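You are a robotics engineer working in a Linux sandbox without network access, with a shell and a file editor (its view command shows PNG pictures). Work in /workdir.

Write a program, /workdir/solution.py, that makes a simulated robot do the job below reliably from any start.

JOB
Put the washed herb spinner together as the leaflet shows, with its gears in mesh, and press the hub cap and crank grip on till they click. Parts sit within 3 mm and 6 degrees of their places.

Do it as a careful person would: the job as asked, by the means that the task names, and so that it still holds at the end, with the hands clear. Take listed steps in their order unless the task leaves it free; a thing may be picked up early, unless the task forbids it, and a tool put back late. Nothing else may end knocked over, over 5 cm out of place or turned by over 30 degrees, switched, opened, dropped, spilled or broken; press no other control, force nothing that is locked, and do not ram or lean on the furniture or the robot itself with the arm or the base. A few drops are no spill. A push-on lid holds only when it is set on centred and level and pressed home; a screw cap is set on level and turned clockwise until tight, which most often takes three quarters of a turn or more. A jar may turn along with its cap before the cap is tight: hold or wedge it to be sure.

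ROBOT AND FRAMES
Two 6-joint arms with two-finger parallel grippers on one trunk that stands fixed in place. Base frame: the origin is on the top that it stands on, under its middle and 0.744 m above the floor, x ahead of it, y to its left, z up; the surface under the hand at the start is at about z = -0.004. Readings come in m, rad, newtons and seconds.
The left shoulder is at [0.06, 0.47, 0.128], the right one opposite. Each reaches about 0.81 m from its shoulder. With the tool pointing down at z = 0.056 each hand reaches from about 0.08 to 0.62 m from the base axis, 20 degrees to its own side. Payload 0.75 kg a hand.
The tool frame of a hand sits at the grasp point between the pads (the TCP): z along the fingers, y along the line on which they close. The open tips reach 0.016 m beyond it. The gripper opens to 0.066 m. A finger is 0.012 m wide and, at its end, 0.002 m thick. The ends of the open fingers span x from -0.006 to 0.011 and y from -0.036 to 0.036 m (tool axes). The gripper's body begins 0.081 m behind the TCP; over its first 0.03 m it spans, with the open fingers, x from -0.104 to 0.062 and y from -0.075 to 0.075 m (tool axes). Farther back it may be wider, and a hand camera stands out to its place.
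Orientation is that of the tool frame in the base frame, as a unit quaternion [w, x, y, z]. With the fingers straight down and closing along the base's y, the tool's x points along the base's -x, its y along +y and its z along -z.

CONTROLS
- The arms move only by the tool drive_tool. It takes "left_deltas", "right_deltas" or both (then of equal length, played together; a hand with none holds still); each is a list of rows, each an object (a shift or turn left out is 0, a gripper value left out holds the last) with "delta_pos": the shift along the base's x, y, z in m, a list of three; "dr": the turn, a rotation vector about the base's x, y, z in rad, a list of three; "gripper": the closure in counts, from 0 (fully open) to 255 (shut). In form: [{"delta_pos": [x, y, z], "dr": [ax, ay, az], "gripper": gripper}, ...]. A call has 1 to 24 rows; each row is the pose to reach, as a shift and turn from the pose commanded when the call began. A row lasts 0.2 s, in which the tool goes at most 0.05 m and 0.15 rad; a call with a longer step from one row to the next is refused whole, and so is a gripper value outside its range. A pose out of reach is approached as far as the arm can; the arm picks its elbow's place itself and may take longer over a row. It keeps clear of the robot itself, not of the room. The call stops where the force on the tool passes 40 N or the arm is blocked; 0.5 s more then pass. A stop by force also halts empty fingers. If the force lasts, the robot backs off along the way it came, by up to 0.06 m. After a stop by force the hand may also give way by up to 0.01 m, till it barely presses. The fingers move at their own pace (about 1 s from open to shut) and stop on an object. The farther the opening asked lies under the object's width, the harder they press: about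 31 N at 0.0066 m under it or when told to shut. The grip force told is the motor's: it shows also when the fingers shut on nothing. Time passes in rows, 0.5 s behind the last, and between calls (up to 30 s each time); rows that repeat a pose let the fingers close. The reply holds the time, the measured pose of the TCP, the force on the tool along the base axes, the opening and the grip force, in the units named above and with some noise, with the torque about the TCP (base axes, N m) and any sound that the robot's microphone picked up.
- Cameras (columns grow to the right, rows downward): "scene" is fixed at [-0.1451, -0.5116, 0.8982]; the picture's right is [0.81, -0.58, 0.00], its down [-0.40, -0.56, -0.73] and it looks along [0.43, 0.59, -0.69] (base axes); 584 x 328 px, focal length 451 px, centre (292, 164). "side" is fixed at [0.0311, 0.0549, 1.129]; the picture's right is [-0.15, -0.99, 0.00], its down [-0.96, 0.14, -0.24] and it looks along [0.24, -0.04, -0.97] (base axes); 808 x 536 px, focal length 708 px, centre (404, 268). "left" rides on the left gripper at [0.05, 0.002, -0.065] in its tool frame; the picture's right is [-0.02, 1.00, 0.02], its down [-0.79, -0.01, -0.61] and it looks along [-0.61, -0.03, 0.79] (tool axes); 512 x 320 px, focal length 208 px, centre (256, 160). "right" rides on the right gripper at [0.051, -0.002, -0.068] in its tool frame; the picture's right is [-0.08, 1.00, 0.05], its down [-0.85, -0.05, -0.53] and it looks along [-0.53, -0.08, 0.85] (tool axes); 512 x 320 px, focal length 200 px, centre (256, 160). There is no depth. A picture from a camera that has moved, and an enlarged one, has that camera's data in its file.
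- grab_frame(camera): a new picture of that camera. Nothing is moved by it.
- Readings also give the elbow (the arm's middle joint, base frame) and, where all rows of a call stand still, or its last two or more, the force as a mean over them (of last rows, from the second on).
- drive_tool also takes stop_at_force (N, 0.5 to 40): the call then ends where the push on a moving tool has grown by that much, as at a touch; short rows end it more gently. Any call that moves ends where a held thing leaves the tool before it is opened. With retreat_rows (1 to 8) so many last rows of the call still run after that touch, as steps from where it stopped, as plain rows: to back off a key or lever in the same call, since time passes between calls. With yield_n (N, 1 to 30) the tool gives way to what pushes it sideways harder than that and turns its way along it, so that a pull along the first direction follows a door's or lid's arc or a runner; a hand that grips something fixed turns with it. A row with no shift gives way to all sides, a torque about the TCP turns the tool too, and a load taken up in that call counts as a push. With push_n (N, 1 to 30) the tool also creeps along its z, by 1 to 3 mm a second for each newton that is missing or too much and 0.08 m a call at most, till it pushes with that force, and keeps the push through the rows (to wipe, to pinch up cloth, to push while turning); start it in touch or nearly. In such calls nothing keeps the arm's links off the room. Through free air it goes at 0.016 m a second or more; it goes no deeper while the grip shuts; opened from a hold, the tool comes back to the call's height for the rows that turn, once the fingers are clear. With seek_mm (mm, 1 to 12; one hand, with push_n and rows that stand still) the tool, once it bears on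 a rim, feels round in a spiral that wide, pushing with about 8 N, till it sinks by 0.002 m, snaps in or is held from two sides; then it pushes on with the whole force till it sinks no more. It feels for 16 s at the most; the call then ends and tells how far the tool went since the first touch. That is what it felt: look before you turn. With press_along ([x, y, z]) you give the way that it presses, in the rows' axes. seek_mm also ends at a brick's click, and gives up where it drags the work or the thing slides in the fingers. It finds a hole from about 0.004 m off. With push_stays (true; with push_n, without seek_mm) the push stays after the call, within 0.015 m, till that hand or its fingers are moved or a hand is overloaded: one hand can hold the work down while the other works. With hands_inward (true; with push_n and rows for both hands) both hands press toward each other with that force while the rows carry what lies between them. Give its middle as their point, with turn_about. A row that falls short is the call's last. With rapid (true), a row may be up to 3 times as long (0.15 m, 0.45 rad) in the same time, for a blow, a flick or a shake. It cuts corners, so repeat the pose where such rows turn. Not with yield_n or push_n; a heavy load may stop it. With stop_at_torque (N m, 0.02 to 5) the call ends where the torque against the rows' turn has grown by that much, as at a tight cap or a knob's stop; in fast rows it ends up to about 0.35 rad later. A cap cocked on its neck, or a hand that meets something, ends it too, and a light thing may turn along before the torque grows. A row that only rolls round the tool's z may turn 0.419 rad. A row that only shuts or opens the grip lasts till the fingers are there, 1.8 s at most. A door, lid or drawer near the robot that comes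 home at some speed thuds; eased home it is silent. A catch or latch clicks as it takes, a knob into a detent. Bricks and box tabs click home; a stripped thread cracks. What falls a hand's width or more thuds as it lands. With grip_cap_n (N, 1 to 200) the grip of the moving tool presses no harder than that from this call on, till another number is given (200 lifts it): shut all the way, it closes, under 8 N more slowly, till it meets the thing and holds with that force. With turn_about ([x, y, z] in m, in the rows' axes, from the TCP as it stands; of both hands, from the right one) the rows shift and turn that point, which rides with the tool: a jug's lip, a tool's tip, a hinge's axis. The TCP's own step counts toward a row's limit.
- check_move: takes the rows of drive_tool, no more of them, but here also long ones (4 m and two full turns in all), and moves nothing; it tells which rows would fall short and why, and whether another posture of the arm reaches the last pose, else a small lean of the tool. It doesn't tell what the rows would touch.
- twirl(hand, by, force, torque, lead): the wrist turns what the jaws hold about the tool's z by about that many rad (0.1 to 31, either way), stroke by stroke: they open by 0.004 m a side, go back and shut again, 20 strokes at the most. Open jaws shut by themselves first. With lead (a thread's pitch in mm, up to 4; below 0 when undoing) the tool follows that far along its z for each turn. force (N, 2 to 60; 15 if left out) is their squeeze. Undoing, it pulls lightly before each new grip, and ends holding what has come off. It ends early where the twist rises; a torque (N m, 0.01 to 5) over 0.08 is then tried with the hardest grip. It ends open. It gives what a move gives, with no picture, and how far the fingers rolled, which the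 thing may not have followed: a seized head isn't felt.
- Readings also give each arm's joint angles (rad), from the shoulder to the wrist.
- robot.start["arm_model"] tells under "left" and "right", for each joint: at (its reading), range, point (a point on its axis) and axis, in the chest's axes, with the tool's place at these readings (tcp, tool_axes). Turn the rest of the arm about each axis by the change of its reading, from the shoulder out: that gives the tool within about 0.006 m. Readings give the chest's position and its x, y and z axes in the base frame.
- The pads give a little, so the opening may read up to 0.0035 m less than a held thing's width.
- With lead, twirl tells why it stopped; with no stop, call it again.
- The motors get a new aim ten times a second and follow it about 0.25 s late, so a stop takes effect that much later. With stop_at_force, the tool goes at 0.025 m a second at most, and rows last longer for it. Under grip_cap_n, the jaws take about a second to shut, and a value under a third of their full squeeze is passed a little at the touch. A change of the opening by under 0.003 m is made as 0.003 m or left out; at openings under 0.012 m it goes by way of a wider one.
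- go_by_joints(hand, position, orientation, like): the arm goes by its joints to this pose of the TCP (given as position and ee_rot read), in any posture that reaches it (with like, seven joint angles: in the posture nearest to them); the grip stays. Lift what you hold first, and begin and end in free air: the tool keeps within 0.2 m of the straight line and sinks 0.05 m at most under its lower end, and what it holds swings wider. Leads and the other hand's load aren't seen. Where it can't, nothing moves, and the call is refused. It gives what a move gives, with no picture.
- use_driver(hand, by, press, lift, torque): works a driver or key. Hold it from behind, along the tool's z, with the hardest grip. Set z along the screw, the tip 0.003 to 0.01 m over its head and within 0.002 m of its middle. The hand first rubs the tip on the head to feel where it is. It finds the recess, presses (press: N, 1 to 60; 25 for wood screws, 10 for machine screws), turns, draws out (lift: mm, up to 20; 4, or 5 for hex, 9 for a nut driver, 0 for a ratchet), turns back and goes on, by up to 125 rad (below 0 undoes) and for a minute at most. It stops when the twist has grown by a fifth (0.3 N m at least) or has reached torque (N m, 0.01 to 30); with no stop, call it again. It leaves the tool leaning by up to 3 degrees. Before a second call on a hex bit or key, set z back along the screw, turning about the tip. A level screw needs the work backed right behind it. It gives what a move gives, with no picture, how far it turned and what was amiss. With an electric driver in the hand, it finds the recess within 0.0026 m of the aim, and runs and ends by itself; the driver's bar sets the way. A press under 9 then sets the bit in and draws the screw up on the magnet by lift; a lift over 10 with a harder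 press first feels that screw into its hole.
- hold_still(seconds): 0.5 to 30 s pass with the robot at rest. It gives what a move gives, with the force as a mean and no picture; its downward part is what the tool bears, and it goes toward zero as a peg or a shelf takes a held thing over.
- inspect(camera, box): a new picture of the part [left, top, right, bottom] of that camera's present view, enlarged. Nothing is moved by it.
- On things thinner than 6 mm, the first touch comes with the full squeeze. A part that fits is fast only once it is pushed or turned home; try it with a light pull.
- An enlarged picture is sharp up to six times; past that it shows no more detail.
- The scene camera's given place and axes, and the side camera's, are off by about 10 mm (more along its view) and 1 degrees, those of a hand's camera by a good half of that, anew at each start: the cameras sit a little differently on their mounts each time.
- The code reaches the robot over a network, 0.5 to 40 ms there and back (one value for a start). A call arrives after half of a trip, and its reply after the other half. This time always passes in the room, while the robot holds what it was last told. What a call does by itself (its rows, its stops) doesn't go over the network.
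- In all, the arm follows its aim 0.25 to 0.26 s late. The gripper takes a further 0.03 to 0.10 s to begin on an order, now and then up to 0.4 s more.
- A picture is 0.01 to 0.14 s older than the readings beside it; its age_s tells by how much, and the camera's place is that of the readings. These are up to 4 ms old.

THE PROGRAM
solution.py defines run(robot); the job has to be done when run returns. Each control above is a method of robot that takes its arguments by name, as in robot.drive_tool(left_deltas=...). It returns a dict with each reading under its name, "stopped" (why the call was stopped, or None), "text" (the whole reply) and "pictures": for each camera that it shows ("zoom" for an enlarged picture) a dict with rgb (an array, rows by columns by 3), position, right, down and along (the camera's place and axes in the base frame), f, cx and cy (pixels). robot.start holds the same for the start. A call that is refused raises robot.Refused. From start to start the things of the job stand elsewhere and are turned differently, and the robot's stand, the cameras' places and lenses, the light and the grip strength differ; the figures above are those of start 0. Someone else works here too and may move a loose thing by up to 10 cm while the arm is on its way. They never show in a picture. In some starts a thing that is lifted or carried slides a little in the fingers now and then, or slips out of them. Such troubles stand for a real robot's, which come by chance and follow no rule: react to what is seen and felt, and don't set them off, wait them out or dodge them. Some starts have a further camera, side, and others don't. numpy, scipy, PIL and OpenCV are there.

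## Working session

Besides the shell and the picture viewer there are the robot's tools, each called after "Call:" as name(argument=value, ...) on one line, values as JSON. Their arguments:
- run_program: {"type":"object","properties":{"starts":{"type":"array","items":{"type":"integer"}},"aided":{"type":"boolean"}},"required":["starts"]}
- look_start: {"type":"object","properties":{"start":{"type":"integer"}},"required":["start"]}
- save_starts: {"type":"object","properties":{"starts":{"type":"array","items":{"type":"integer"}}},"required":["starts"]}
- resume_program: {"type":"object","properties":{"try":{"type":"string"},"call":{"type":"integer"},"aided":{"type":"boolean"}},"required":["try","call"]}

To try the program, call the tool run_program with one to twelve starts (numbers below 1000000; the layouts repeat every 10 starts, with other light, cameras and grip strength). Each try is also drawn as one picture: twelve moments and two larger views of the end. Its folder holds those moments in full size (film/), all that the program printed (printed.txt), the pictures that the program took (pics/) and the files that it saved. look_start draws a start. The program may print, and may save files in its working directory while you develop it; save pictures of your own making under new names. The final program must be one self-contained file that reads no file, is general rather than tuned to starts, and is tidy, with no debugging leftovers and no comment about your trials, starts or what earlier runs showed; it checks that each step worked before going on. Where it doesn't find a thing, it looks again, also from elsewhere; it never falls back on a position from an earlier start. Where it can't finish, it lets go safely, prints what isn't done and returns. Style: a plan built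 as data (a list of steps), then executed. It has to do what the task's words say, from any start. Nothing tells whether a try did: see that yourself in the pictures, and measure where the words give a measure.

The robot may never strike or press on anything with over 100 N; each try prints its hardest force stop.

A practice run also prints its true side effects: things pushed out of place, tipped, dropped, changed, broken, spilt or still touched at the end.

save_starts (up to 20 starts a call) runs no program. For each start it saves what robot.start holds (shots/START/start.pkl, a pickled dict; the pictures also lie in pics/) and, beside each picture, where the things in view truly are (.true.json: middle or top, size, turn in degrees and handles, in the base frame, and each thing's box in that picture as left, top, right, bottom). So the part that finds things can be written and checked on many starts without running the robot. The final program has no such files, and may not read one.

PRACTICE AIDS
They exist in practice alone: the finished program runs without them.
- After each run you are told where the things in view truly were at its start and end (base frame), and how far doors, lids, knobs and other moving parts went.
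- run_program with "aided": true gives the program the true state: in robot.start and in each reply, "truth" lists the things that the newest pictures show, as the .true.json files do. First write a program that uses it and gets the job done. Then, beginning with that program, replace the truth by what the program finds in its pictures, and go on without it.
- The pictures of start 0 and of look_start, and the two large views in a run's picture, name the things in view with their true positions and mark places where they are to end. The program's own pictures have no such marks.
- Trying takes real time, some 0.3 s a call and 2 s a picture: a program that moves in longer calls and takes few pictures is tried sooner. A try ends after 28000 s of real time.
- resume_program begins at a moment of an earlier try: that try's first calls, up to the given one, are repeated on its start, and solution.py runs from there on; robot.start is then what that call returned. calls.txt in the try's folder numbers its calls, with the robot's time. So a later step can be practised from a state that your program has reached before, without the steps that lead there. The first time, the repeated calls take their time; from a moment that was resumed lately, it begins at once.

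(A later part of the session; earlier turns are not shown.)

View /workdir/tmp/a.png

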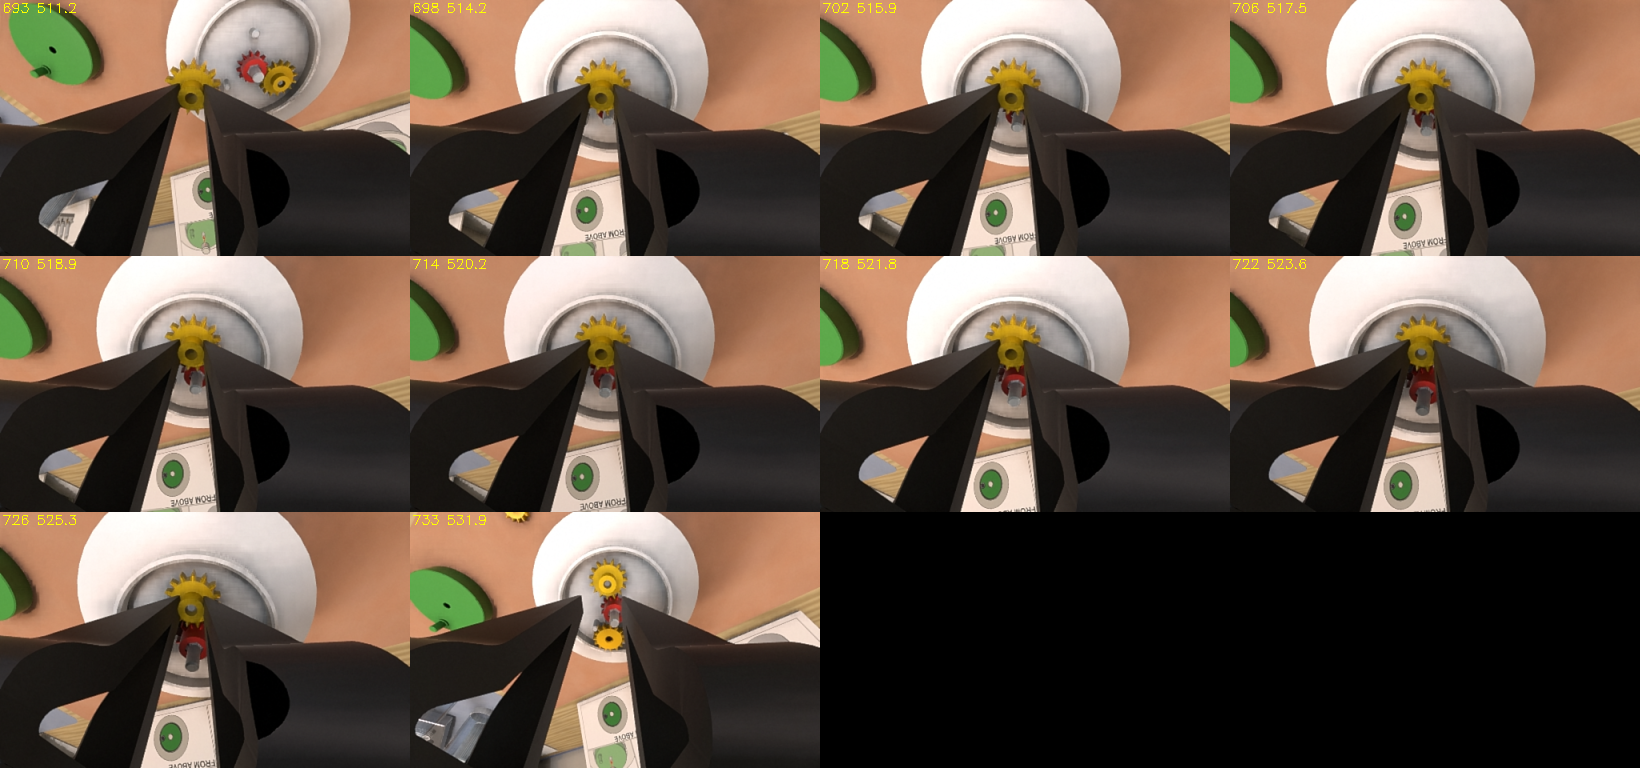

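```bash
cd /workdir && cat dev/stub2.py; cat src/30_view.py
```

```text
def run(robot):
    seen = {}
    for source in (robot.start, robot.grab_frame(camera="left"), robot.grab_frame(camera="scene")):
        for t in source["truth"]:
            if any(w in t["name"] for w in ("spinner", "drive", "gear", "crank", "hub")):
                seen[t["name"], tuple(t["centre"])] = t
    for t in seen.values():
        print(t["name"], t["centre"], t["yaw"], t.get("tilt"))
# ---------------------------------------------------------------- measuring in pictures

class Picture:
    def __init__(self, data):
        self.rgb = cv2.GaussianBlur(np.asarray(data["rgb"], np.float32), (0, 0), 0.7)
        self.f, self.centre = float(data["f"]), np.array([data["cx"], data["cy"]], float) - 0.5
        self.size = np.array(self.rgb.shape[1::-1])
        axes = np.array([data["right"], data["down"], data["along"]]).T
        self.camera = pose(Rotation.from_matrix(axes).as_matrix(), data["position"])

    def project(self, local):
        return local[..., :2] / np.maximum(local[..., 2:], 1e-3) * self.f + self.centre

    def shows(self, pixels, margin=3):
        return ((pixels > margin) & (pixels < self.size - 1 - margin)).all(-1)

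    def sample(self, pixels, image=None):
        pixels = np.asarray(pixels, np.float32)
        return cv2.remap(self.rgb if image is None else image, pixels[..., 0], pixels[..., 1],
                         cv2.INTER_LINEAR, borderMode=cv2.BORDER_REPLICATE)

    def edges_across(self, pixels, normals, reach):
        """Offsets (px) and strengths (0 to 1) of the clearest edges along each normal."""
        steps = np.arange(-reach - 4, reach + 5)
        line = pixels[:, None] + steps[:, None] * normals[:, None]
        along = normals[:, None, ::-1] * (1, -1)
        colour = np.mean([self.sample(line + k * along) for k in (-2, -1, 0, 1, 2)], 0)
        slope = (colour[:, 2:] - colour[:, :-2]) / 2
        size = norm(slope, axis=-1)
        before, middle, after = size[:, 2:-4], size[:, 3:-3], size[:, 4:-2]
        sharp = np.minimum(middle, norm(slope[:, 3:-3] - (slope[:, :-6] + slope[:, 6:]) / 2, axis=-1))
        sharp = sharp / (1.0 + 0.008 * colour[:, 4:-4].mean(-1))
        strength = np.where((middle > before) & (middle >= after), sharp ** 2 / (sharp ** 2 + 2 * sharp + 1.5), 0)
        offset = steps[4:-4] + 0.5 * (before - after) / np.minimum(before - 2 * middle + after, -1e-6)
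        best = np.argsort(-strength, 1)[:, :5]
        return np.take_along_axis(offset, best, 1), np.take_along_axis(strength, best, 1)


@dataclass
class Fit:
    pose: np.ndarray
    score: float = 0.0
    count: int = 0
    scores: dict = field(default_factory=dict)
    sure: bool = False
    marked: bool = False  # whether the edges that show its turn were seen


class View:
    """The pictures taken from one place of a camera, and the fitting of shapes to them."""

    def __init__(self, picture, camera, scale):
        self.pictures, self.camera, self.scale = [picture], camera, scale * MM
        self.screens, self.source = [], None

    def zoom(self, points, margin=0.0):
        """Adds an enlarged picture of the region that holds these points."""
        if len(points) == 0:
            return
        whole, local = self.pictures[0], self.local(np.atleast_2d(points))
        pixels, rim = whole.project(local), margin * whole.f / max(local[:, 2].min(), 0.03)
        low, high = np.clip(pixels.min(0) - rim, 0, whole.size), np.clip(pixels.max(0) + rim, 0, whole.size)
        share = max(((high - low) / whole.size).max(), 1 / 6)
        if share < 0.8 and (high > low).all():
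            corner = np.clip((low + high - whole.size * share) / 2, 0, whole.size * (1 - share))
            self.pictures.append(Picture(self.source(np.r_[corner, corner + whole.size * share].round(2).tolist())))

    def screen(self, shape, frame, scale=None):
        """Declares a body that hides what lies behind it."""
        self.screens.append((shape, inv(frame), scale or self.scale))

    def hidden(self, points):
        hidden = np.zeros(len(points), bool)
        for shape, back, scale in self.screens:
            hidden |= shape.hides(apply(back, points) / scale, apply(back, self.camera[:3, 3]) / scale)
        return hidden

    def local(self, points):
        return (points - self.camera[:3, 3]) @ self.camera[:3, :3]

    def outline(self, shape, frame, only=None):
        """The visible edge points of a shape at this pose, with their directions and tags."""
        eye = apply(inv(frame), self.camera[:3, 3]) / self.scale
        points, tangents, tags = shape.outline(eye)
        world = apply(frame, points * self.scale)
        keep = self.pictures[0].shows(self.pictures[0].project(self.local(world))) & ((tags != "foot") | (eye[2] < 0))
        if only is not None:
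            keep &= np.isin(tags, only)
        keep[keep] = ~shape.hides(points[keep], eye) & ~self.hidden(world[keep])
        return world[keep], tangents[keep] @ frame[:3, :3].T, tags[keep]

    def edges(self, points, tangents, reach):
        """For each point: the way across its edge, the offsets (m) and strengths of edges seen there, and the blur."""
        local, heading = self.local(points), tangents @ self.camera[:3, :3]
        flat = local[:, :2] / local[:, 2:]
        normals = unit(heading[:, :2] - flat * heading[:, 2:])[:, ::-1] * (1, -1)
        across = np.c_[normals, -(normals * flat).sum(1)] @ self.camera[:3, :3].T
        offsets, strengths, blur = np.zeros((len(points), 5)), np.zeros((len(points), 5)), np.ones(len(points))
        left = np.ones(len(points), bool)
        for picture in sorted(self.pictures, key=lambda p: -p.f):
            pixels = picture.project(local)
            mine = left & picture.shows(pixels)
            if mine.any():
                grain = local[mine, 2] / picture.f
                width = int(np.clip(reach / np.median(grain), 3, 60))
                found, strengths[mine] = picture.edges_across(pixels[mine], normals[mine], width)
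                offsets[mine], blur[mine] = found * grain[:, None], np.hypot(0.55 * grain, 0.08 * MM)
                left &= ~mine
        return across, offsets, strengths, blur

    def shows(self, shape, frame, mark):
        return len(self.outline(shape, frame, [mark.tag])[0]) >= mark.least

    def support(self, shape, frame, mark):
        """How well the picture's edges bear out a shape's mark at this pose, from 0 to 1."""
        points, tangents, _ = self.outline(shape, frame, [mark.tag])
        if len(points) < mark.least:
            return 0.0
        _, offsets, strengths, blur = self.edges(points, tangents, 2 * mark.slack * MM)
        width = np.hypot(blur, mark.slack * MM)[:, None]
        return float((strengths * np.exp(-0.5 * (offsets / width) ** 2)).max(1).sum() / (len(points) + 6))

    def _settle(self, shape, frame, prior, stiffness, reach, only):
        """One round of fitting: edges are gathered once, and several starts are annealed onto them."""
        points, tangents, tags = self.outline(shape, frame, only)
        if len(points) < 12:
            return Fit(frame)
        across, offsets, strengths, blur = self.edges(points, tangents, reach)
        slope = np.c_[across, np.cross(points - frame[:3, 3], across)]
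        home = difference(prior, frame)
        loose = inv(slope.T @ slope / (len(points) * (reach / 6) ** 2) + stiffness)
        starts = 16 if reach > 1.2 * MM else 1
        change = np.random.default_rng(0).standard_normal((starts, 6)) @ np.linalg.cholesky(loose).T
        change[0] = 0
        for share in np.r_[np.geomspace(0.3, 0.02, 10), 0, 0, 0]:
            width = np.hypot(blur, reach * share)
            miss = offsets - (change @ slope.T)[..., None]
            pull = strengths * np.exp(-0.5 * (miss / width[:, None]) ** 2)
            nearest = pull.argmax(-1)[..., None]
            weight = np.take_along_axis(pull, nearest, -1)[..., 0]
            weighted = slope.T * (weight / width ** 2)[:, None]
            hessian = weighted @ slope + stiffness
            push = weighted @ np.take_along_axis(miss, nearest, -1) + ((home - change) @ stiffness)[..., None]
            change = change + np.linalg.solve(hessian, push)[..., 0]
        strain = (((change - home) @ stiffness) * (change - home)).sum(1)
        best = np.argmax(weight.sum(1) - strain / 2)
        scores = {tag: float(weight[best, tags == tag].mean()) for tag in set(tags.tolist())}
        return Fit(nudged(frame, change[best]), float(weight[best].mean()), len(points), scores)

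    def fit(self, shape, guess, shift, tilt, spin=0.01 * DEG, only=None, reach=None):
        """Fits a shape's pose, given a guess and its likely errors in place, tilt and turn about the vertical."""
        stiffness = np.diag(np.r_[np.ones(3) * shift, tilt, tilt, spin] ** -2.0)
        result, reach = Fit(guess), reach or min(2.5 * np.max(shift), 8 * MM)
        for width in (reach, reach / 2, min(reach / 4, 1.1 * MM), 0.4 * MM):
            result = self._settle(shape, result.pose, guess, stiffness, width, only)
        return result

    def search(self, shape, guess, radius, depth, only=None):
        """The pose, shifted sideways and along the line of sight, at which the shape's edges match best."""
        points, tangents, _ = self.outline(shape, guess, only)
        if len(points) < 12:
            return guess
        thin = slice(None, None, len(points) // 200 + 1)
        local, heading = self.local(points[thin]), tangents[thin] @ self.camera[:3, :3]
        picture = max(self.pictures, key=lambda p: (p.shows(p.project(local)).mean() > 0.8, p.f))
        ray = unit(local.mean(0))
        step = max(radius / 14, 0.8 * norm(local.mean(0)) / picture.f)
        heading = heading[:, :2] - local[:, :2] / local[:, 2:] * heading[:, 2:]
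        bins = np.round((np.arctan2(heading[:, 1], heading[:, 0]) / np.pi + 0.5) * 6).astype(int) % 6
        maps = self._edge_maps(picture, 0.7 * step * picture.f / np.median(local[:, 2]))
        axes = np.vstack([self.camera[:2, :3], ray])
        across, along = np.arange(-radius, radius + step / 2, step), np.linspace(-depth, depth, 7)
        shifts = np.stack(np.meshgrid(across, across, along), -1).reshape(-1, 3) @ axes
        pixels = np.clip(np.round(picture.project(local + shifts[:, None])), 0, picture.size - 1).astype(int)
        best = maps[bins, pixels[..., 1], pixels[..., 0]].sum(1).argmax()
        return shifted(guess, self.camera[:3, :3] @ shifts[best])

    @staticmethod
    def _edge_maps(picture, blur):
        fine = picture.rgb - cv2.GaussianBlur(picture.rgb, (0, 0), 3)
        dx, dy = cv2.Sobel(fine, -1, 1, 0) / 8, cv2.Sobel(fine, -1, 0, 1) / 8
        floor = 1.5 + 0.02 * picture.rgb.mean(-1)
        sizes = np.array([norm(dx * np.cos(a) + dy * np.sin(a), axis=-1) for a in np.arange(6) * np.pi / 6])
        maps = (sizes - sizes.mean(0)) / (sizes.max(0) + floor)
        maps[:, [0, -1]], maps[:, :, [0, -1]] = 0, 0
        return np.array([cv2.GaussianBlur(m, (0, 0), max(blur, 0.6)) for m in maps])

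    def spin(self, shape, frame, mark, loyalty):
        """The pose, turned about its axis, at which the marking edges match best. The given turn gets a head start."""
        best, most = frame, self.support(shape, frame, mark) + loyalty
        if not loyalty or most < 0.5:
            for angle in np.arange(-mark.period / 2, mark.period / 2, mark.step):
                turned = frame @ pose(rot_z(angle * DEG))
                support = self.support(shape, turned, mark)
                if support > most:
                    best, most = turned, support
        return best

    def colour(self, shape, frame):
        """Which of the small parts' colours shows within a shape's outline."""
        points, picture = self.outline(shape, frame, ROUND)[0], self.pictures[-1]
        pixels = picture.project(self.local(0.75 * points + 0.25 * points.mean(0)))
        red, green, blue = np.log(np.median(picture.sample(pixels[None])[0], 0) + 10)
        return RED if red - green > 0.43 else YELLOW if green - blue > 0.29 else WHITE if green > 4.85 else BLACK

    def spots(self, kind, floor, count=5, cell=2.5 * MM):
        """Likely places of a part that stands at this height, by its colour against its surround, best first."""
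        picture = self.pictures[0]
        grid = np.stack(np.meshgrid(*(np.arange(*span, cell) for span in WORK_AREA), [floor]), -1)[:, :, 0]
        tones = (np.log(picture.rgb + 10) @ kind.tone).astype(np.float32)
        angles, contrasts = np.arange(24) * np.pi / 12, []
        for radius, height in kind.rims:
            points = grid + UP * height * self.scale
            pixels = picture.project(self.local(points))
            seen = picture.shows(pixels, 0)
            seen[seen] = ~self.hidden(points[seen])
            tone = cv2.blur(np.where(seen, picture.sample(pixels, tones), -1e4), (2, 2))
            tone[tone < -1e2] = np.nan
            rings = [polar((radius + side * (4.5 + radius / 25)) * self.scale / cell, angles) for side in (-1, 1)]
            inner, outer = (np.array([np.roll(tone, -np.round(step[1::-1]).astype(int), (0, 1)) for step in ring])
                            for ring in rings)
            contrasts.append(np.nan_to_num(np.tanh((inner - outer) / 0.35)))
        clarity = cv2.GaussianBlur((np.max(contrasts, 0) + np.min(contrasts, 0) / 4).mean(0), (0, 0), 0.8)
        peaks = (clarity == cv2.dilate(clarity, np.ones((15, 15)))) & (clarity > 0.42)
        return list(grid[peaks][np.argsort(-clarity[peaks])[:count]])
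```

```bash
cd /workdir && cat > dev/stub3.py <<'EOF'
def run(robot):
    seen = {}
    sources = [robot.start, robot.grab_frame(camera="left"), robot.grab_frame(camera="scene")]
    for source in sources:
        for t in source["truth"]:
            if any(w in t["name"] for w in ("lid", "gear")):
                seen[t["name"], tuple(t["centre"])] = t
    for t in seen.values():
        print(t["name"], t["centre"], t["yaw"], t.get("tilt"))
    print(robot.start["left_position"], robot.start["left_ee_rot"], robot.start["left_grip_width"], robot.start["left_wrist_force"])
    print(robot.start["text"][:300])
    for t in sources[2]["truth"]:
        if "spinner" in t["name"] and "lid" in t["name"]:
            print(t)
EOF
cp dev/stub3.py solution.py; ls runs/061_start146 | head; cat runs/061_start146/printed.txt | head
```

```text
calls.txt
film
film.png
pics
printed.txt
solution.py
```

Call:
resume_program(try="061_start146", call=728, aided=true)

```text
start 146: the program ran to its end; ended at 526 s after 2 calls; force stops 0; side effects: sp idler2 is still touched; picture: runs/062_start146/film.png
truly, at the start (base frame, m): spinner bowl middle [0.395, 0.217, 0.033], turned -121.0 degrees; spinner basket middle [0.486, 0.408, 0.024], turned -106.0 degrees; drive plate middle [0.283, 0.409, 0.02], turned -60.0 degrees; spinner lid middle [0.467, -0.039, 0.007], turned -98.0 degrees; pinion gear middle [0.32, -0.101, 0.003], turned -63.0 degrees; idler gear middle [0.384, -0.114, 0.003], turned -85.0 degrees; idler gear middle [0.269, 0.179, 0.003], turned -81.0 degrees; idler gear middle [0.206, 0.142, 0.003], turned -75.0 degrees; crank wheel middle [0.282, 0.014, 0.015], turned -74.0 degrees; hub cap middle [0.272, 0.27, 0.001], turned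 118.0 degrees; crank grip middle [0.385, 0.543, 0.007], turned 80.0 degrees; filter base middle [0.403, -0.508, 0.018], turned -73.0 degrees; resin cartridge middle [0.343, -0.325, 0.04], turned -124.0 degrees; sediment cartridge middle [0.504, -0.342, 0.04], turned -136.0 degrees; filter housing middle [0.474, -0.271, 0.057], turned 91.0 degrees; seal ring middle [0.233, -0.424, 0.01], turned -90.0 degrees
truly, at the end (base frame, m): spinner bowl middle [0.396, 0.219, 0.033], turned -122.0 degrees; spinner basket middle [0.396, 0.219, 0.032], turned -141.0 degrees; drive plate middle [0.396, 0.218, 0.082], turned -77.0 degrees; spinner lid middle [0.396, 0.219, 0.078], turned -83.0 degrees; pinion gear middle [0.396, 0.218, 0.085], turned -16.0 degrees; idler gear middle [0.416, 0.235, 0.085], turned 127.0 degrees; idler gear middle [0.269, 0.179, 0.003], turned -81.0 degrees; idler gear middle [0.372, 0.229, 0.085], turned -40.0 degrees; crank wheel middle [0.282, 0.014, 0.015], turned -74.0 degrees; hub cap middle [0.272, 0.27, 0.001], turned 118.0 degrees; crank grip middle [0.385, 0.543, 0.007], turned 80.0 degrees; seal ring middle [0.233, -0.424, 0.01], turned -90.0 degrees; seal ring middle [0.233, -0.521, 0.01], turned -90.0 degrees; carbon cartridge middle [0.245, -0.316, 0.04], turned -88.0 degrees; resin cartridge middle [0.343, -0.325, 0.04], turned -124.0 degrees; seal rest middle [0.233, -0.521, 0.001], turned -90.0 degrees
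spinner lid [0.396, 0.219, 0.078] -83.0 0
pinion gear [0.396, 0.218, 0.085] -16.0 0
idler gear [0.416, 0.235, 0.085] 127.0 0
idler gear [0.269, 0.179, 0.003] -81.0 0
idler gear [0.372, 0.229, 0.085] -40.0 0
[0.377, 0.2313, 0.1029] [-0.014, 0.192, 0.981, 0.013] 0.0122 [5.4, -4.2, 2.9]
1.29 times; it has an f, cx and cy of its own
{'name': 'spinner lid', 'centre': [0.396, 0.219, 0.078], 'size': [0.15, 0.15, 0.026], 'yaw': -83.0, 'tilt': 0, 'foot_top_z': [0.065, 0.091]}
```

Call:
resume_program(try="061_start146", call=730, aided=true)

```text
start 146: the program ran to its end; ended at 528 s after 2 calls; force stops 0; side effects: the hand isn't clear of sp idler2; picture: runs/063_start146/film.png
truly, at the start (base frame, m): spinner bowl middle [0.395, 0.217, 0.033], turned -121.0 degrees; spinner basket middle [0.486, 0.408, 0.024], turned -106.0 degrees; drive plate middle [0.283, 0.409, 0.02], turned -60.0 degrees; spinner lid middle [0.467, -0.039, 0.007], turned -98.0 degrees; pinion gear middle [0.32, -0.101, 0.003], turned -63.0 degrees; idler gear middle [0.384, -0.114, 0.003], turned -85.0 degrees; idler gear middle [0.269, 0.179, 0.003], turned -81.0 degrees; idler gear middle [0.206, 0.142, 0.003], turned -75.0 degrees; crank wheel middle [0.282, 0.014, 0.015], turned -74.0 degrees; hub cap middle [0.272, 0.27, 0.001], turned 118.0 degrees; crank grip middle [0.385, 0.543, 0.007], turned 80.0 degrees; filter base middle [0.403, -0.508, 0.018], turned -73.0 degrees; resin cartridge middle [0.343, -0.325, 0.04], turned -124.0 degrees; sediment cartridge middle [0.504, -0.342, 0.04], turned -136.0 degrees; filter housing middle [0.474, -0.271, 0.057], turned 91.0 degrees; seal ring middle [0.233, -0.424, 0.01], turned -90.0 degrees
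truly, at the end (base frame, m): spinner bowl middle [0.396, 0.219, 0.033], turned -122.0 degrees; drive plate middle [0.396, 0.218, 0.082], turned -77.0 degrees; spinner lid middle [0.396, 0.219, 0.078], turned -83.0 degrees; pinion gear middle [0.396, 0.218, 0.085], turned -17.0 degrees; idler gear middle [0.415, 0.198, 0.085], turned -102.0 degrees; idler gear middle [0.269, 0.179, 0.003], turned -81.0 degrees; idler gear middle [0.372, 0.229, 0.085], turned -40.0 degrees; crank wheel middle [0.282, 0.014, 0.015], turned -74.0 degrees; hub cap middle [0.272, 0.27, 0.001], turned 118.0 degrees; crank grip middle [0.385, 0.543, 0.007], turned 80.0 degrees; seal ring middle [0.233, -0.424, 0.01], turned -90.0 degrees; seal ring middle [0.233, -0.521, 0.01], turned -90.0 degrees; carbon cartridge middle [0.245, -0.316, 0.04], turned -88.0 degrees; resin cartridge middle [0.343, -0.325, 0.04], turned -124.0 degrees; seal rest middle [0.233, -0.521, 0.001], turned -90.0 degrees; filter base middle [0.403, -0.508, 0.018], turned -73.0 degrees
spinner lid [0.396, 0.219, 0.078] -83.0 0
pinion gear [0.396, 0.218, 0.085] -17.0 0
idler gear [0.415, 0.198, 0.085] -102.0 180
idler gear [0.269, 0.179, 0.003] -81.0 0
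idler gear [0.372, 0.229, 0.085] -40.0 0
[0.3764, 0.2316, 0.1023] [-0.015, 0.193, 0.981, 0.013] 0.0213 [5.9, -4.5, 0.3]
t: 527.9
left_position: [0.3764, 0.2316, 0.1023]
left_ee_rot: [-0.015, 0.193, 0.981, 0.013]
left_wrist_force: [5.9, -4.5, 0.3]
left_mean force: [6.08, -5.09, 0.48]
left_wrist_torque: [0.05, 0.05, 0.06]
left_grip_width: 0.0213
left_grip_force: 0.1
left_joint angles: [0.651, 0.218, 0.0, 1.714, -0.01, 
{'name': 'spinner lid', 'centre': [0.396, 0.219, 0.078], 'size': [0.15, 0.15, 0.026], 'yaw': -83.0, 'tilt': 0, 'foot_top_z': [0.065, 0.091]}
```

Call:
resume_program(try="061_start146", call=731, aided=true)

```text
start 146: the program ran to its end; ended at 530 s after 2 calls; force stops 0; side effects: none; picture: runs/064_start146/film.png
truly, at the start (base frame, m): spinner bowl middle [0.395, 0.217, 0.033], turned -121.0 degrees; spinner basket middle [0.486, 0.408, 0.024], turned -106.0 degrees; drive plate middle [0.283, 0.409, 0.02], turned -60.0 degrees; spinner lid middle [0.467, -0.039, 0.007], turned -98.0 degrees; pinion gear middle [0.32, -0.101, 0.003], turned -63.0 degrees; idler gear middle [0.384, -0.114, 0.003], turned -85.0 degrees; idler gear middle [0.269, 0.179, 0.003], turned -81.0 degrees; idler gear middle [0.206, 0.142, 0.003], turned -75.0 degrees; crank wheel middle [0.282, 0.014, 0.015], turned -74.0 degrees; hub cap middle [0.272, 0.27, 0.001], turned 118.0 degrees; crank grip middle [0.385, 0.543, 0.007], turned 80.0 degrees; filter base middle [0.403, -0.508, 0.018], turned -73.0 degrees; resin cartridge middle [0.343, -0.325, 0.04], turned -124.0 degrees; sediment cartridge middle [0.504, -0.342, 0.04], turned -136.0 degrees; filter housing middle [0.474, -0.271, 0.057], turned 91.0 degrees; seal ring middle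 [0.233, -0.424, 0.01], turned -90.0 degrees
truly, at the end (base frame, m): spinner bowl middle [0.396, 0.219, 0.033], turned -122.0 degrees; drive plate middle [0.396, 0.218, 0.082], turned -77.0 degrees; spinner lid middle [0.396, 0.219, 0.078], turned -83.0 degrees; pinion gear middle [0.396, 0.218, 0.085], turned -17.0 degrees; idler gear middle [0.415, 0.198, 0.085], turned -102.0 degrees; idler gear middle [0.269, 0.179, 0.003], turned -81.0 degrees; idler gear middle [0.372, 0.229, 0.085], turned -40.0 degrees; crank wheel middle [0.282, 0.014, 0.015], turned -74.0 degrees; hub cap middle [0.272, 0.27, 0.001], turned 118.0 degrees; crank grip middle [0.385, 0.543, 0.007], turned 80.0 degrees; seal ring middle [0.233, -0.424, 0.01], turned -90.0 degrees; seal ring middle [0.233, -0.521, 0.01], turned -90.0 degrees; carbon cartridge middle [0.245, -0.316, 0.04], turned -88.0 degrees; resin cartridge middle [0.343, -0.325, 0.04], turned -124.0 degrees; seal rest middle [0.233, -0.521, 0.001], turned -90.0 degrees; filter base middle [0.403, -0.508, 0.018], turned -73.0 degrees
spinner lid [0.396, 0.219, 0.078] -83.0 0
pinion gear [0.396, 0.218, 0.085] -17.0 0
idler gear [0.415, 0.198, 0.085] -102.0 180
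idler gear [0.269, 0.179, 0.003] -81.0 0
idler gear [0.372, 0.229, 0.085] -40.0 0
[0.3755, 0.232, 0.1318] [-0.015, 0.192, 0.981, 0.013] 0.0213 [-0.3, 0.7, -4.2]
t: 529.7
left_position: [0.3755, 0.232, 0.1318]
left_ee_rot: [-0.015, 0.192, 0.981, 0.013]
left_wrist_force: [-0.3, 0.7, -4.2]
left_wrist_torque: [0.01, -0.1, 0.01]
left_grip_width: 0.0213
left_grip_force: 0.2
left_joint angles: [0.651, 0.185, 0.0, 1.658, -0.009, 1.337, 0.265]
left_elbow: [0.151, 0.
{'name': 'spinner lid', 'centre': [0.396, 0.219, 0.078], 'size': [0.15, 0.15, 0.026], 'yaw': -83.0, 'tilt': 0, 'foot_top_z': [0.065, 0.091]}
```

Call:
resume_program(try="061_start146", call=729, aided=true)

```text
start 146: the program ran to its end; ended at 527 s after 2 calls; force stops 0; side effects: sp idler2 is still touched; picture: runs/065_start146/film.png
truly, at the start (base frame, m): spinner bowl middle [0.395, 0.217, 0.033], turned -121.0 degrees; spinner basket middle [0.486, 0.408, 0.024], turned -106.0 degrees; drive plate middle [0.283, 0.409, 0.02], turned -60.0 degrees; spinner lid middle [0.467, -0.039, 0.007], turned -98.0 degrees; pinion gear middle [0.32, -0.101, 0.003], turned -63.0 degrees; idler gear middle [0.384, -0.114, 0.003], turned -85.0 degrees; idler gear middle [0.269, 0.179, 0.003], turned -81.0 degrees; idler gear middle [0.206, 0.142, 0.003], turned -75.0 degrees; crank wheel middle [0.282, 0.014, 0.015], turned -74.0 degrees; hub cap middle [0.272, 0.27, 0.001], turned 118.0 degrees; crank grip middle [0.385, 0.543, 0.007], turned 80.0 degrees; filter base middle [0.403, -0.508, 0.018], turned -73.0 degrees; resin cartridge middle [0.343, -0.325, 0.04], turned -124.0 degrees; sediment cartridge middle [0.504, -0.342, 0.04], turned -136.0 degrees; filter housing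 middle [0.474, -0.271, 0.057], turned 91.0 degrees; seal ring middle [0.233, -0.424, 0.01], turned -90.0 degrees
truly, at the end (base frame, m): spinner bowl middle [0.396, 0.219, 0.033], turned -122.0 degrees; drive plate middle [0.396, 0.218, 0.082], turned -77.0 degrees; spinner lid middle [0.396, 0.219, 0.078], turned -83.0 degrees; pinion gear middle [0.396, 0.218, 0.085], turned -17.0 degrees; idler gear middle [0.415, 0.198, 0.085], turned -102.0 degrees; idler gear middle [0.269, 0.179, 0.003], turned -81.0 degrees; idler gear middle [0.372, 0.229, 0.085], turned -40.0 degrees; crank wheel middle [0.282, 0.014, 0.015], turned -74.0 degrees; hub cap middle [0.272, 0.27, 0.001], turned 118.0 degrees; crank grip middle [0.385, 0.543, 0.007], turned 80.0 degrees; seal ring middle [0.233, -0.424, 0.01], turned -90.0 degrees; seal ring middle [0.233, -0.521, 0.01], turned -90.0 degrees; carbon cartridge middle [0.245, -0.316, 0.04], turned -88.0 degrees; resin cartridge middle [0.343, -0.325, 0.04], turned -124.0 degrees; seal rest middle [0.233, -0.521, 0.001], turned -90.0 degrees; filter base middle [0.403, -0.508, 0.018], turned -73.0 degrees
spinner lid [0.396, 0.219, 0.078] -83.0 0
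pinion gear [0.396, 0.218, 0.085] -17.0 0
idler gear [0.415, 0.198, 0.085] -102.0 180
idler gear [0.269, 0.179, 0.003] -81.0 0
idler gear [0.372, 0.229, 0.085] -40.0 0
[0.3767, 0.2314, 0.103] [-0.014, 0.193, 0.981, 0.013] 0.0122 [6.8, -4.9, 1.1]
t: 526.8
left_position: [0.3767, 0.2314, 0.103]
left_ee_rot: [-0.014, 0.193, 0.981, 0.013]
left_wrist_force: [6.8, -4.9, 1.1]
left_wrist_torque: [-0.02, 0.09, 0.03]
left_grip_width: 0.0122
left_grip_force: 32.4
left_joint angles: [0.651, 0.218, 0.0, 1.712, -0.01, 1.25, 0.265]
left_elbow: [0.158, 0.3
{'name': 'spinner lid', 'centre': [0.396, 0.219, 0.078], 'size': [0.15, 0.15, 0.026], 'yaw': -83.0, 'tilt': 0, 'foot_top_z': [0.065, 0.091]}
```

```bash
cd /workdir && python build.py final && md5sum solution.py && cat build.py dev/ed.py && ls dev
cat dev/debug.py 2>/dev/null | head -150
```

```text
0453bc3448ecfb4e7e4e1c2f020ea221  solution.py
import glob,sys
args=sys.argv[1:]
text=''.join(open(f).read() for f in sorted(glob.glob('/workdir/src/*.py')))
if 'final' in args: text=''.join(l for l in text.splitlines(True) if not l.rstrip().endswith('#dbg')).rstrip()+'\n'
else: text+=''.join(open(f'/workdir/dev/{f}.py').read() for f in ['hook']+args)
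compile(text,'solution.py','exec');open('/workdir/solution.py','w').write(text)
import glob
def sub(a,b):
    hits=[f for f in sorted(glob.glob('/workdir/src/*.py')) if a in open(f).read()];assert len(hits)==1,(hits,a)
    s=open(hits[0]).read();assert s.count(a)==1,('twice',a);open(hits[0],'w').write(s.replace(a,b))
def span(a,z,b):
    hits=[f for f in sorted(glob.glob('/workdir/src/*.py')) if a in open(f).read()];assert len(hits)==1,(hits,a)
    s=open(hits[0]).read();assert s.count(a)==1,('twice',a);i=s.index(a);j=s.index(z,i+1) if z else len(s);open(hits[0],'w').write(s[:i]+b+s[j:])
base.py
bias.py
calib.py
drop.py
e1.py
e2.py
e3.py
e4.py
e5.py
e6.py
ed.py
elbow.py
et.py
fr.py
hexplay.py
hook.py
jl.py
jolts.py
lg.py
lidend.py
lidtip.py
load.py
marks.py
near.py
reach.py
sh.py
slide.py
slip.py
slips.py
sm.py
stub.py
stub2.py
stub3.py
stub4.py
swings.py
swings2.py
tr.py
tune.py
turns.py
upset.py
x1.py
x2.py
x3.py
```

```bash
cd /workdir && cat dev/hook.py; echo ------; cat dev/upset.py; echo -----; cat dev/near.py; echo ----; cat dev/sm.py dev/lg.py
```

```text
import pickle,time
np.set_printoptions(precision=2,suppress=True,linewidth=200)
U=np.r_[[1e3]*3,[57.3]*3]
TK={'spinner bowl':BOWL,'spinner basket':BASKET,'drive plate':PLATE,'spinner lid':LID,'pinion gear':PINION,'idler gear':IDLER,'crank wheel':WHEEL,'hub cap':CAP,'crank grip':GRIP}
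KN=dict(zip(TK.values(),'bowl basket plate lid pinion idler wheel cap grip'.split()));NK={v:k for k,v in KN.items()}
DBG=dict(n=0,robot=None,log=None,truth=None)
def note(*a):
    if DBG['log']: print(DBG['n'],*[round(float(x),2) if isinstance(x,float) else x for x in a],file=DBG['log'],flush=True)
def note_reply(arm):
    if DBG['log']: pickle.dump(dict(n=DBG['n'],side=arm.side,aim=arm.aim,q=arm.reading,strain=arm.strain,wanted=arm.wanted,off=arm.offsets,F=arm.reply[arm.side+'_wrist_force'],w=arm.opening),DBG['views'])
    t=arm.reply['text'];odd=[l for l in t.split('\n') if l and not l.startswith(('stops so far','left_','right_','chest','t:','left joints','right joints'))]
    if odd or arm.reply['stopped']: note('   TEXT',arm.reply['stopped'],' | '.join(odd)[:300])
def keep(tag,view,items):
    if DBG['log']:
        pickle.dump(dict(n=DBG['n'],tag=tag,pics=[p.n for p in view.pictures],camera=view.camera,scale=view.scale/MM,items=items,screens=[(getattr(s,'half',None) or next((KN[k] for k in KN if k.shape is s),None),b,c) for s,b,c in view.screens]),DBG['views']);DBG['views'].flush()
def note_fit(view,part,f):
    note('  see',part.name,f.score,f.count,{k:round(v,2) for k,v in f.scores.items() if k!='body'} or '','d',difference(f.pose,part.pose)*U,'z',f.pose[2,3]/MM,'tilt',f.pose[:2,2]/DEG,'yaw',round(bearing(f.pose[:3,0])/DEG,1));keep('see',view,[(KN[part.kind],f.pose)])
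def note_spot(view,kind,c,f):
    d=[norm(f.pose[:2,3]-t['centre'][:2]) for t in (DBG['truth'] or [])+(DBG['truth0'] or []) if TK.get(t['name']) is kind]
    note('  spot',KN[kind],c,f.score,f.count,'off',round(min(d+[9.999])/MM),f.pose[:3,3]/MM,f.pose[:2,2]/DEG,{k:round(v,2) for k,v in f.scores.items() if k!='body'} or '');keep('spot',view,[(KN[kind],f.pose)])
def snap(point,size=0.12,cams=('scene',)):
    r=DBG['robot']
    for c in cams:
        p=r.start['pictures'].get(c)
        if p is None: continue
        P=Picture(p);v=View(P,P.camera,1);v.source=lambda box:r.inspect(camera=c,box=box)['pictures']['zoom'];v.zoom(point,size);note('snap',c)
class Counted:
    def __init__(s,r): s.r=r;s.start=r.start;s.Refused=r.Refused;DBG.update(robot=s,log=open('log.txt','w'),views=open('views.pkl','wb'),truth=r.start.get('truth'),truth0=r.start.get('truth'))
    def __getattr__(s,k):
        def call(**a):
            x=getattr(s.r,k)(**a);DBG['n']+=1
            for c,p in (x.get('pictures') or {}).items():p['n']=DBG['n']
            if x.get('truth'):DBG['truth']=x['truth'];pickle.dump(dict(n=DBG['n'],truth=[t for t in x['truth'] if t['name'] in TK]),DBG['views'])
            return x
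        return call
_pi=Picture.__init__
def _pj(s,d): _pi(s,d);s.n=d.get('n')
Picture.__init__=_pj
def tpose(t): return pose(rot_z(t['yaw']*DEG),[*t['centre'][:2],t['foot_top_z'][0]])
def note_truth(kind):
    for t in DBG['truth'] or []:
        if TK.get(t['name']) is kind and t['foot_top_z'][1]>0.05: note('   truth',KN[kind],np.array(t['centre'][:2])/MM,np.array(t['foot_top_z'])/MM,t['yaw'],t.get('tilt'))
_run=run
def run(robot): _run(Counted(robot))

def note_all():
    c={t['name']:t for t in DBG['truth'] or []}
    if 'pinion gear' in c and 'drive plate' in c: note('   YAWS','hex',wrap(c['pinion gear']['yaw']-c['drive plate']['yaw'],60),*[f"{KN[TK[t['name']]]}{t['yaw']:.0f}/{t.get('tilt')}" for t in DBG['truth'] if t['name'] in TK])
------

import os
MODE=int(os.getcwd()[-1])%2;LEFT=[5 if MODE else 1];_lower=Fitting.lower;_check=Fitting.check
def lower(self):
    if not MODE and LEFT[0] and self.part.kind is PLATE:
        self.align(.009,.001);self.arm.move(shifted(self.tool(.008),(0,.0035,0)),speed=.03);self.reached=lambda h:True
    else:_lower(self)
def check(self):
    if LEFT[0] and self.part.kind is (LID if MODE else PLATE):
        LEFT[0]-=1
        if MODE: raise Setback('forced')
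        _check(self);note('SETBACK plate really seated',self.part.seated)
        self.part.pose=pose(rot_z(self.part.yaw),self.seat());self.part.seated=True
    else:_check(self)
Fitting.lower,Fitting.check=lower,check
_co=Job.carry_out
def co(self): self.plan=self.plan[:4];_co(self)
Job.carry_out=co
-----

_place=Job.place;SPOTS={'pinion':(.196,.447),'idler 1':(.16,.37),'idler 2':(.195,.50),'hub cap':(.19,.44),'crank grip':(.19,.41)}
def place(self,step):
    spot=SPOTS.pop(step.part,None)
    if spot:
        part=self.scene.parts[step.part];P=self.planner;arm=self.fitter;spot=np.r_[spot,self.scene.table]
        P.LEANS=(-30,);g=P.grasp(part,[arm],1.0);del P.LEANS
        if g.cost<9 and min(norm(o.place-spot) for o in self.scene.others(part))>.06:
            note('NEAR',part.name);self.pick(part,g);t,c=P.delivery(arm,part,spot)
            if np.isfinite(c): P.free_spot=lambda *a:t
            try: self.travel(arm,shifted(t,UP*.025),part);arm.move(shifted(t,UP*.002),speed=.04);self.release(arm,part,.012)
            finally: P.__dict__.pop('free_spot',None)
            self.withdraw(arm);self.park(arm);part.pose=None;self.find_lost()
    _place(self,step)
Job.place=place
----
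import sys,glob,re
for d in sorted(glob.glob(f'/workdir/runs/{sys.argv[1]}_*')):
    L=open(d+'/log.txt').read().split('\n');ev=[];cur=''
    for l in L:
        w=l.split()
        if len(w)<2 or not w[0].isdigit():continue
        if w[1]=='PICK':cur=' '.join(w[2:w.index('left' if 'left' in w else 'right')])
        if w[1]=='WRIGGLE':ev.append(f'{w[0]} W:{cur}')
        if w[1] in('SETBACK','NOTE'):ev.append(w[0]+' '+re.sub(r'the |arm stopped .stopped in row .*?: ','',' '.join(w[2:]))[:40])
        pass
        if w[1]=='PICK' and w[2]=='bowl':ev.append(w[0]+' movebowl')
    print(d.split('_')[-1],'DONE' if any('ALL DONE' in l for l in L) else 'FAIL',[l for l in L if l[:1].isdigit()][-1].split()[0],'|',' | '.join([e for e in ev if "held thing left" not in e or len(sys.argv)<3][:24]))
import sys,re,glob
d=sorted(glob.glob(f'/workdir/runs/*{sys.argv[1]}'))[-1];pat=sys.argv[2];lo,hi=(list(map(int,sys.argv[3:5]))+[99999])[:2] if len(sys.argv)>3 else (0,99999)
for l in open(d+'/log.txt'):
    if not l[:1].isdigit() or not lo<=int(l.split()[0])<=hi or not re.search(pat,l):continue
    l=re.sub(r'\[[^\]]*\]',lambda b:re.sub(r'-?\d+\.\d*',lambda m:('%.1f'%float(m.group())).replace('-0.0','0').replace('.0','') or '0',b.group()),l)
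    l=re.sub(r' +',' ',l).replace('[ ','[').replace(' ]',']').replace("'","");print(re.sub(r'F \[.*, (.*)\]',r'F\1',l).strip()[:200])
```

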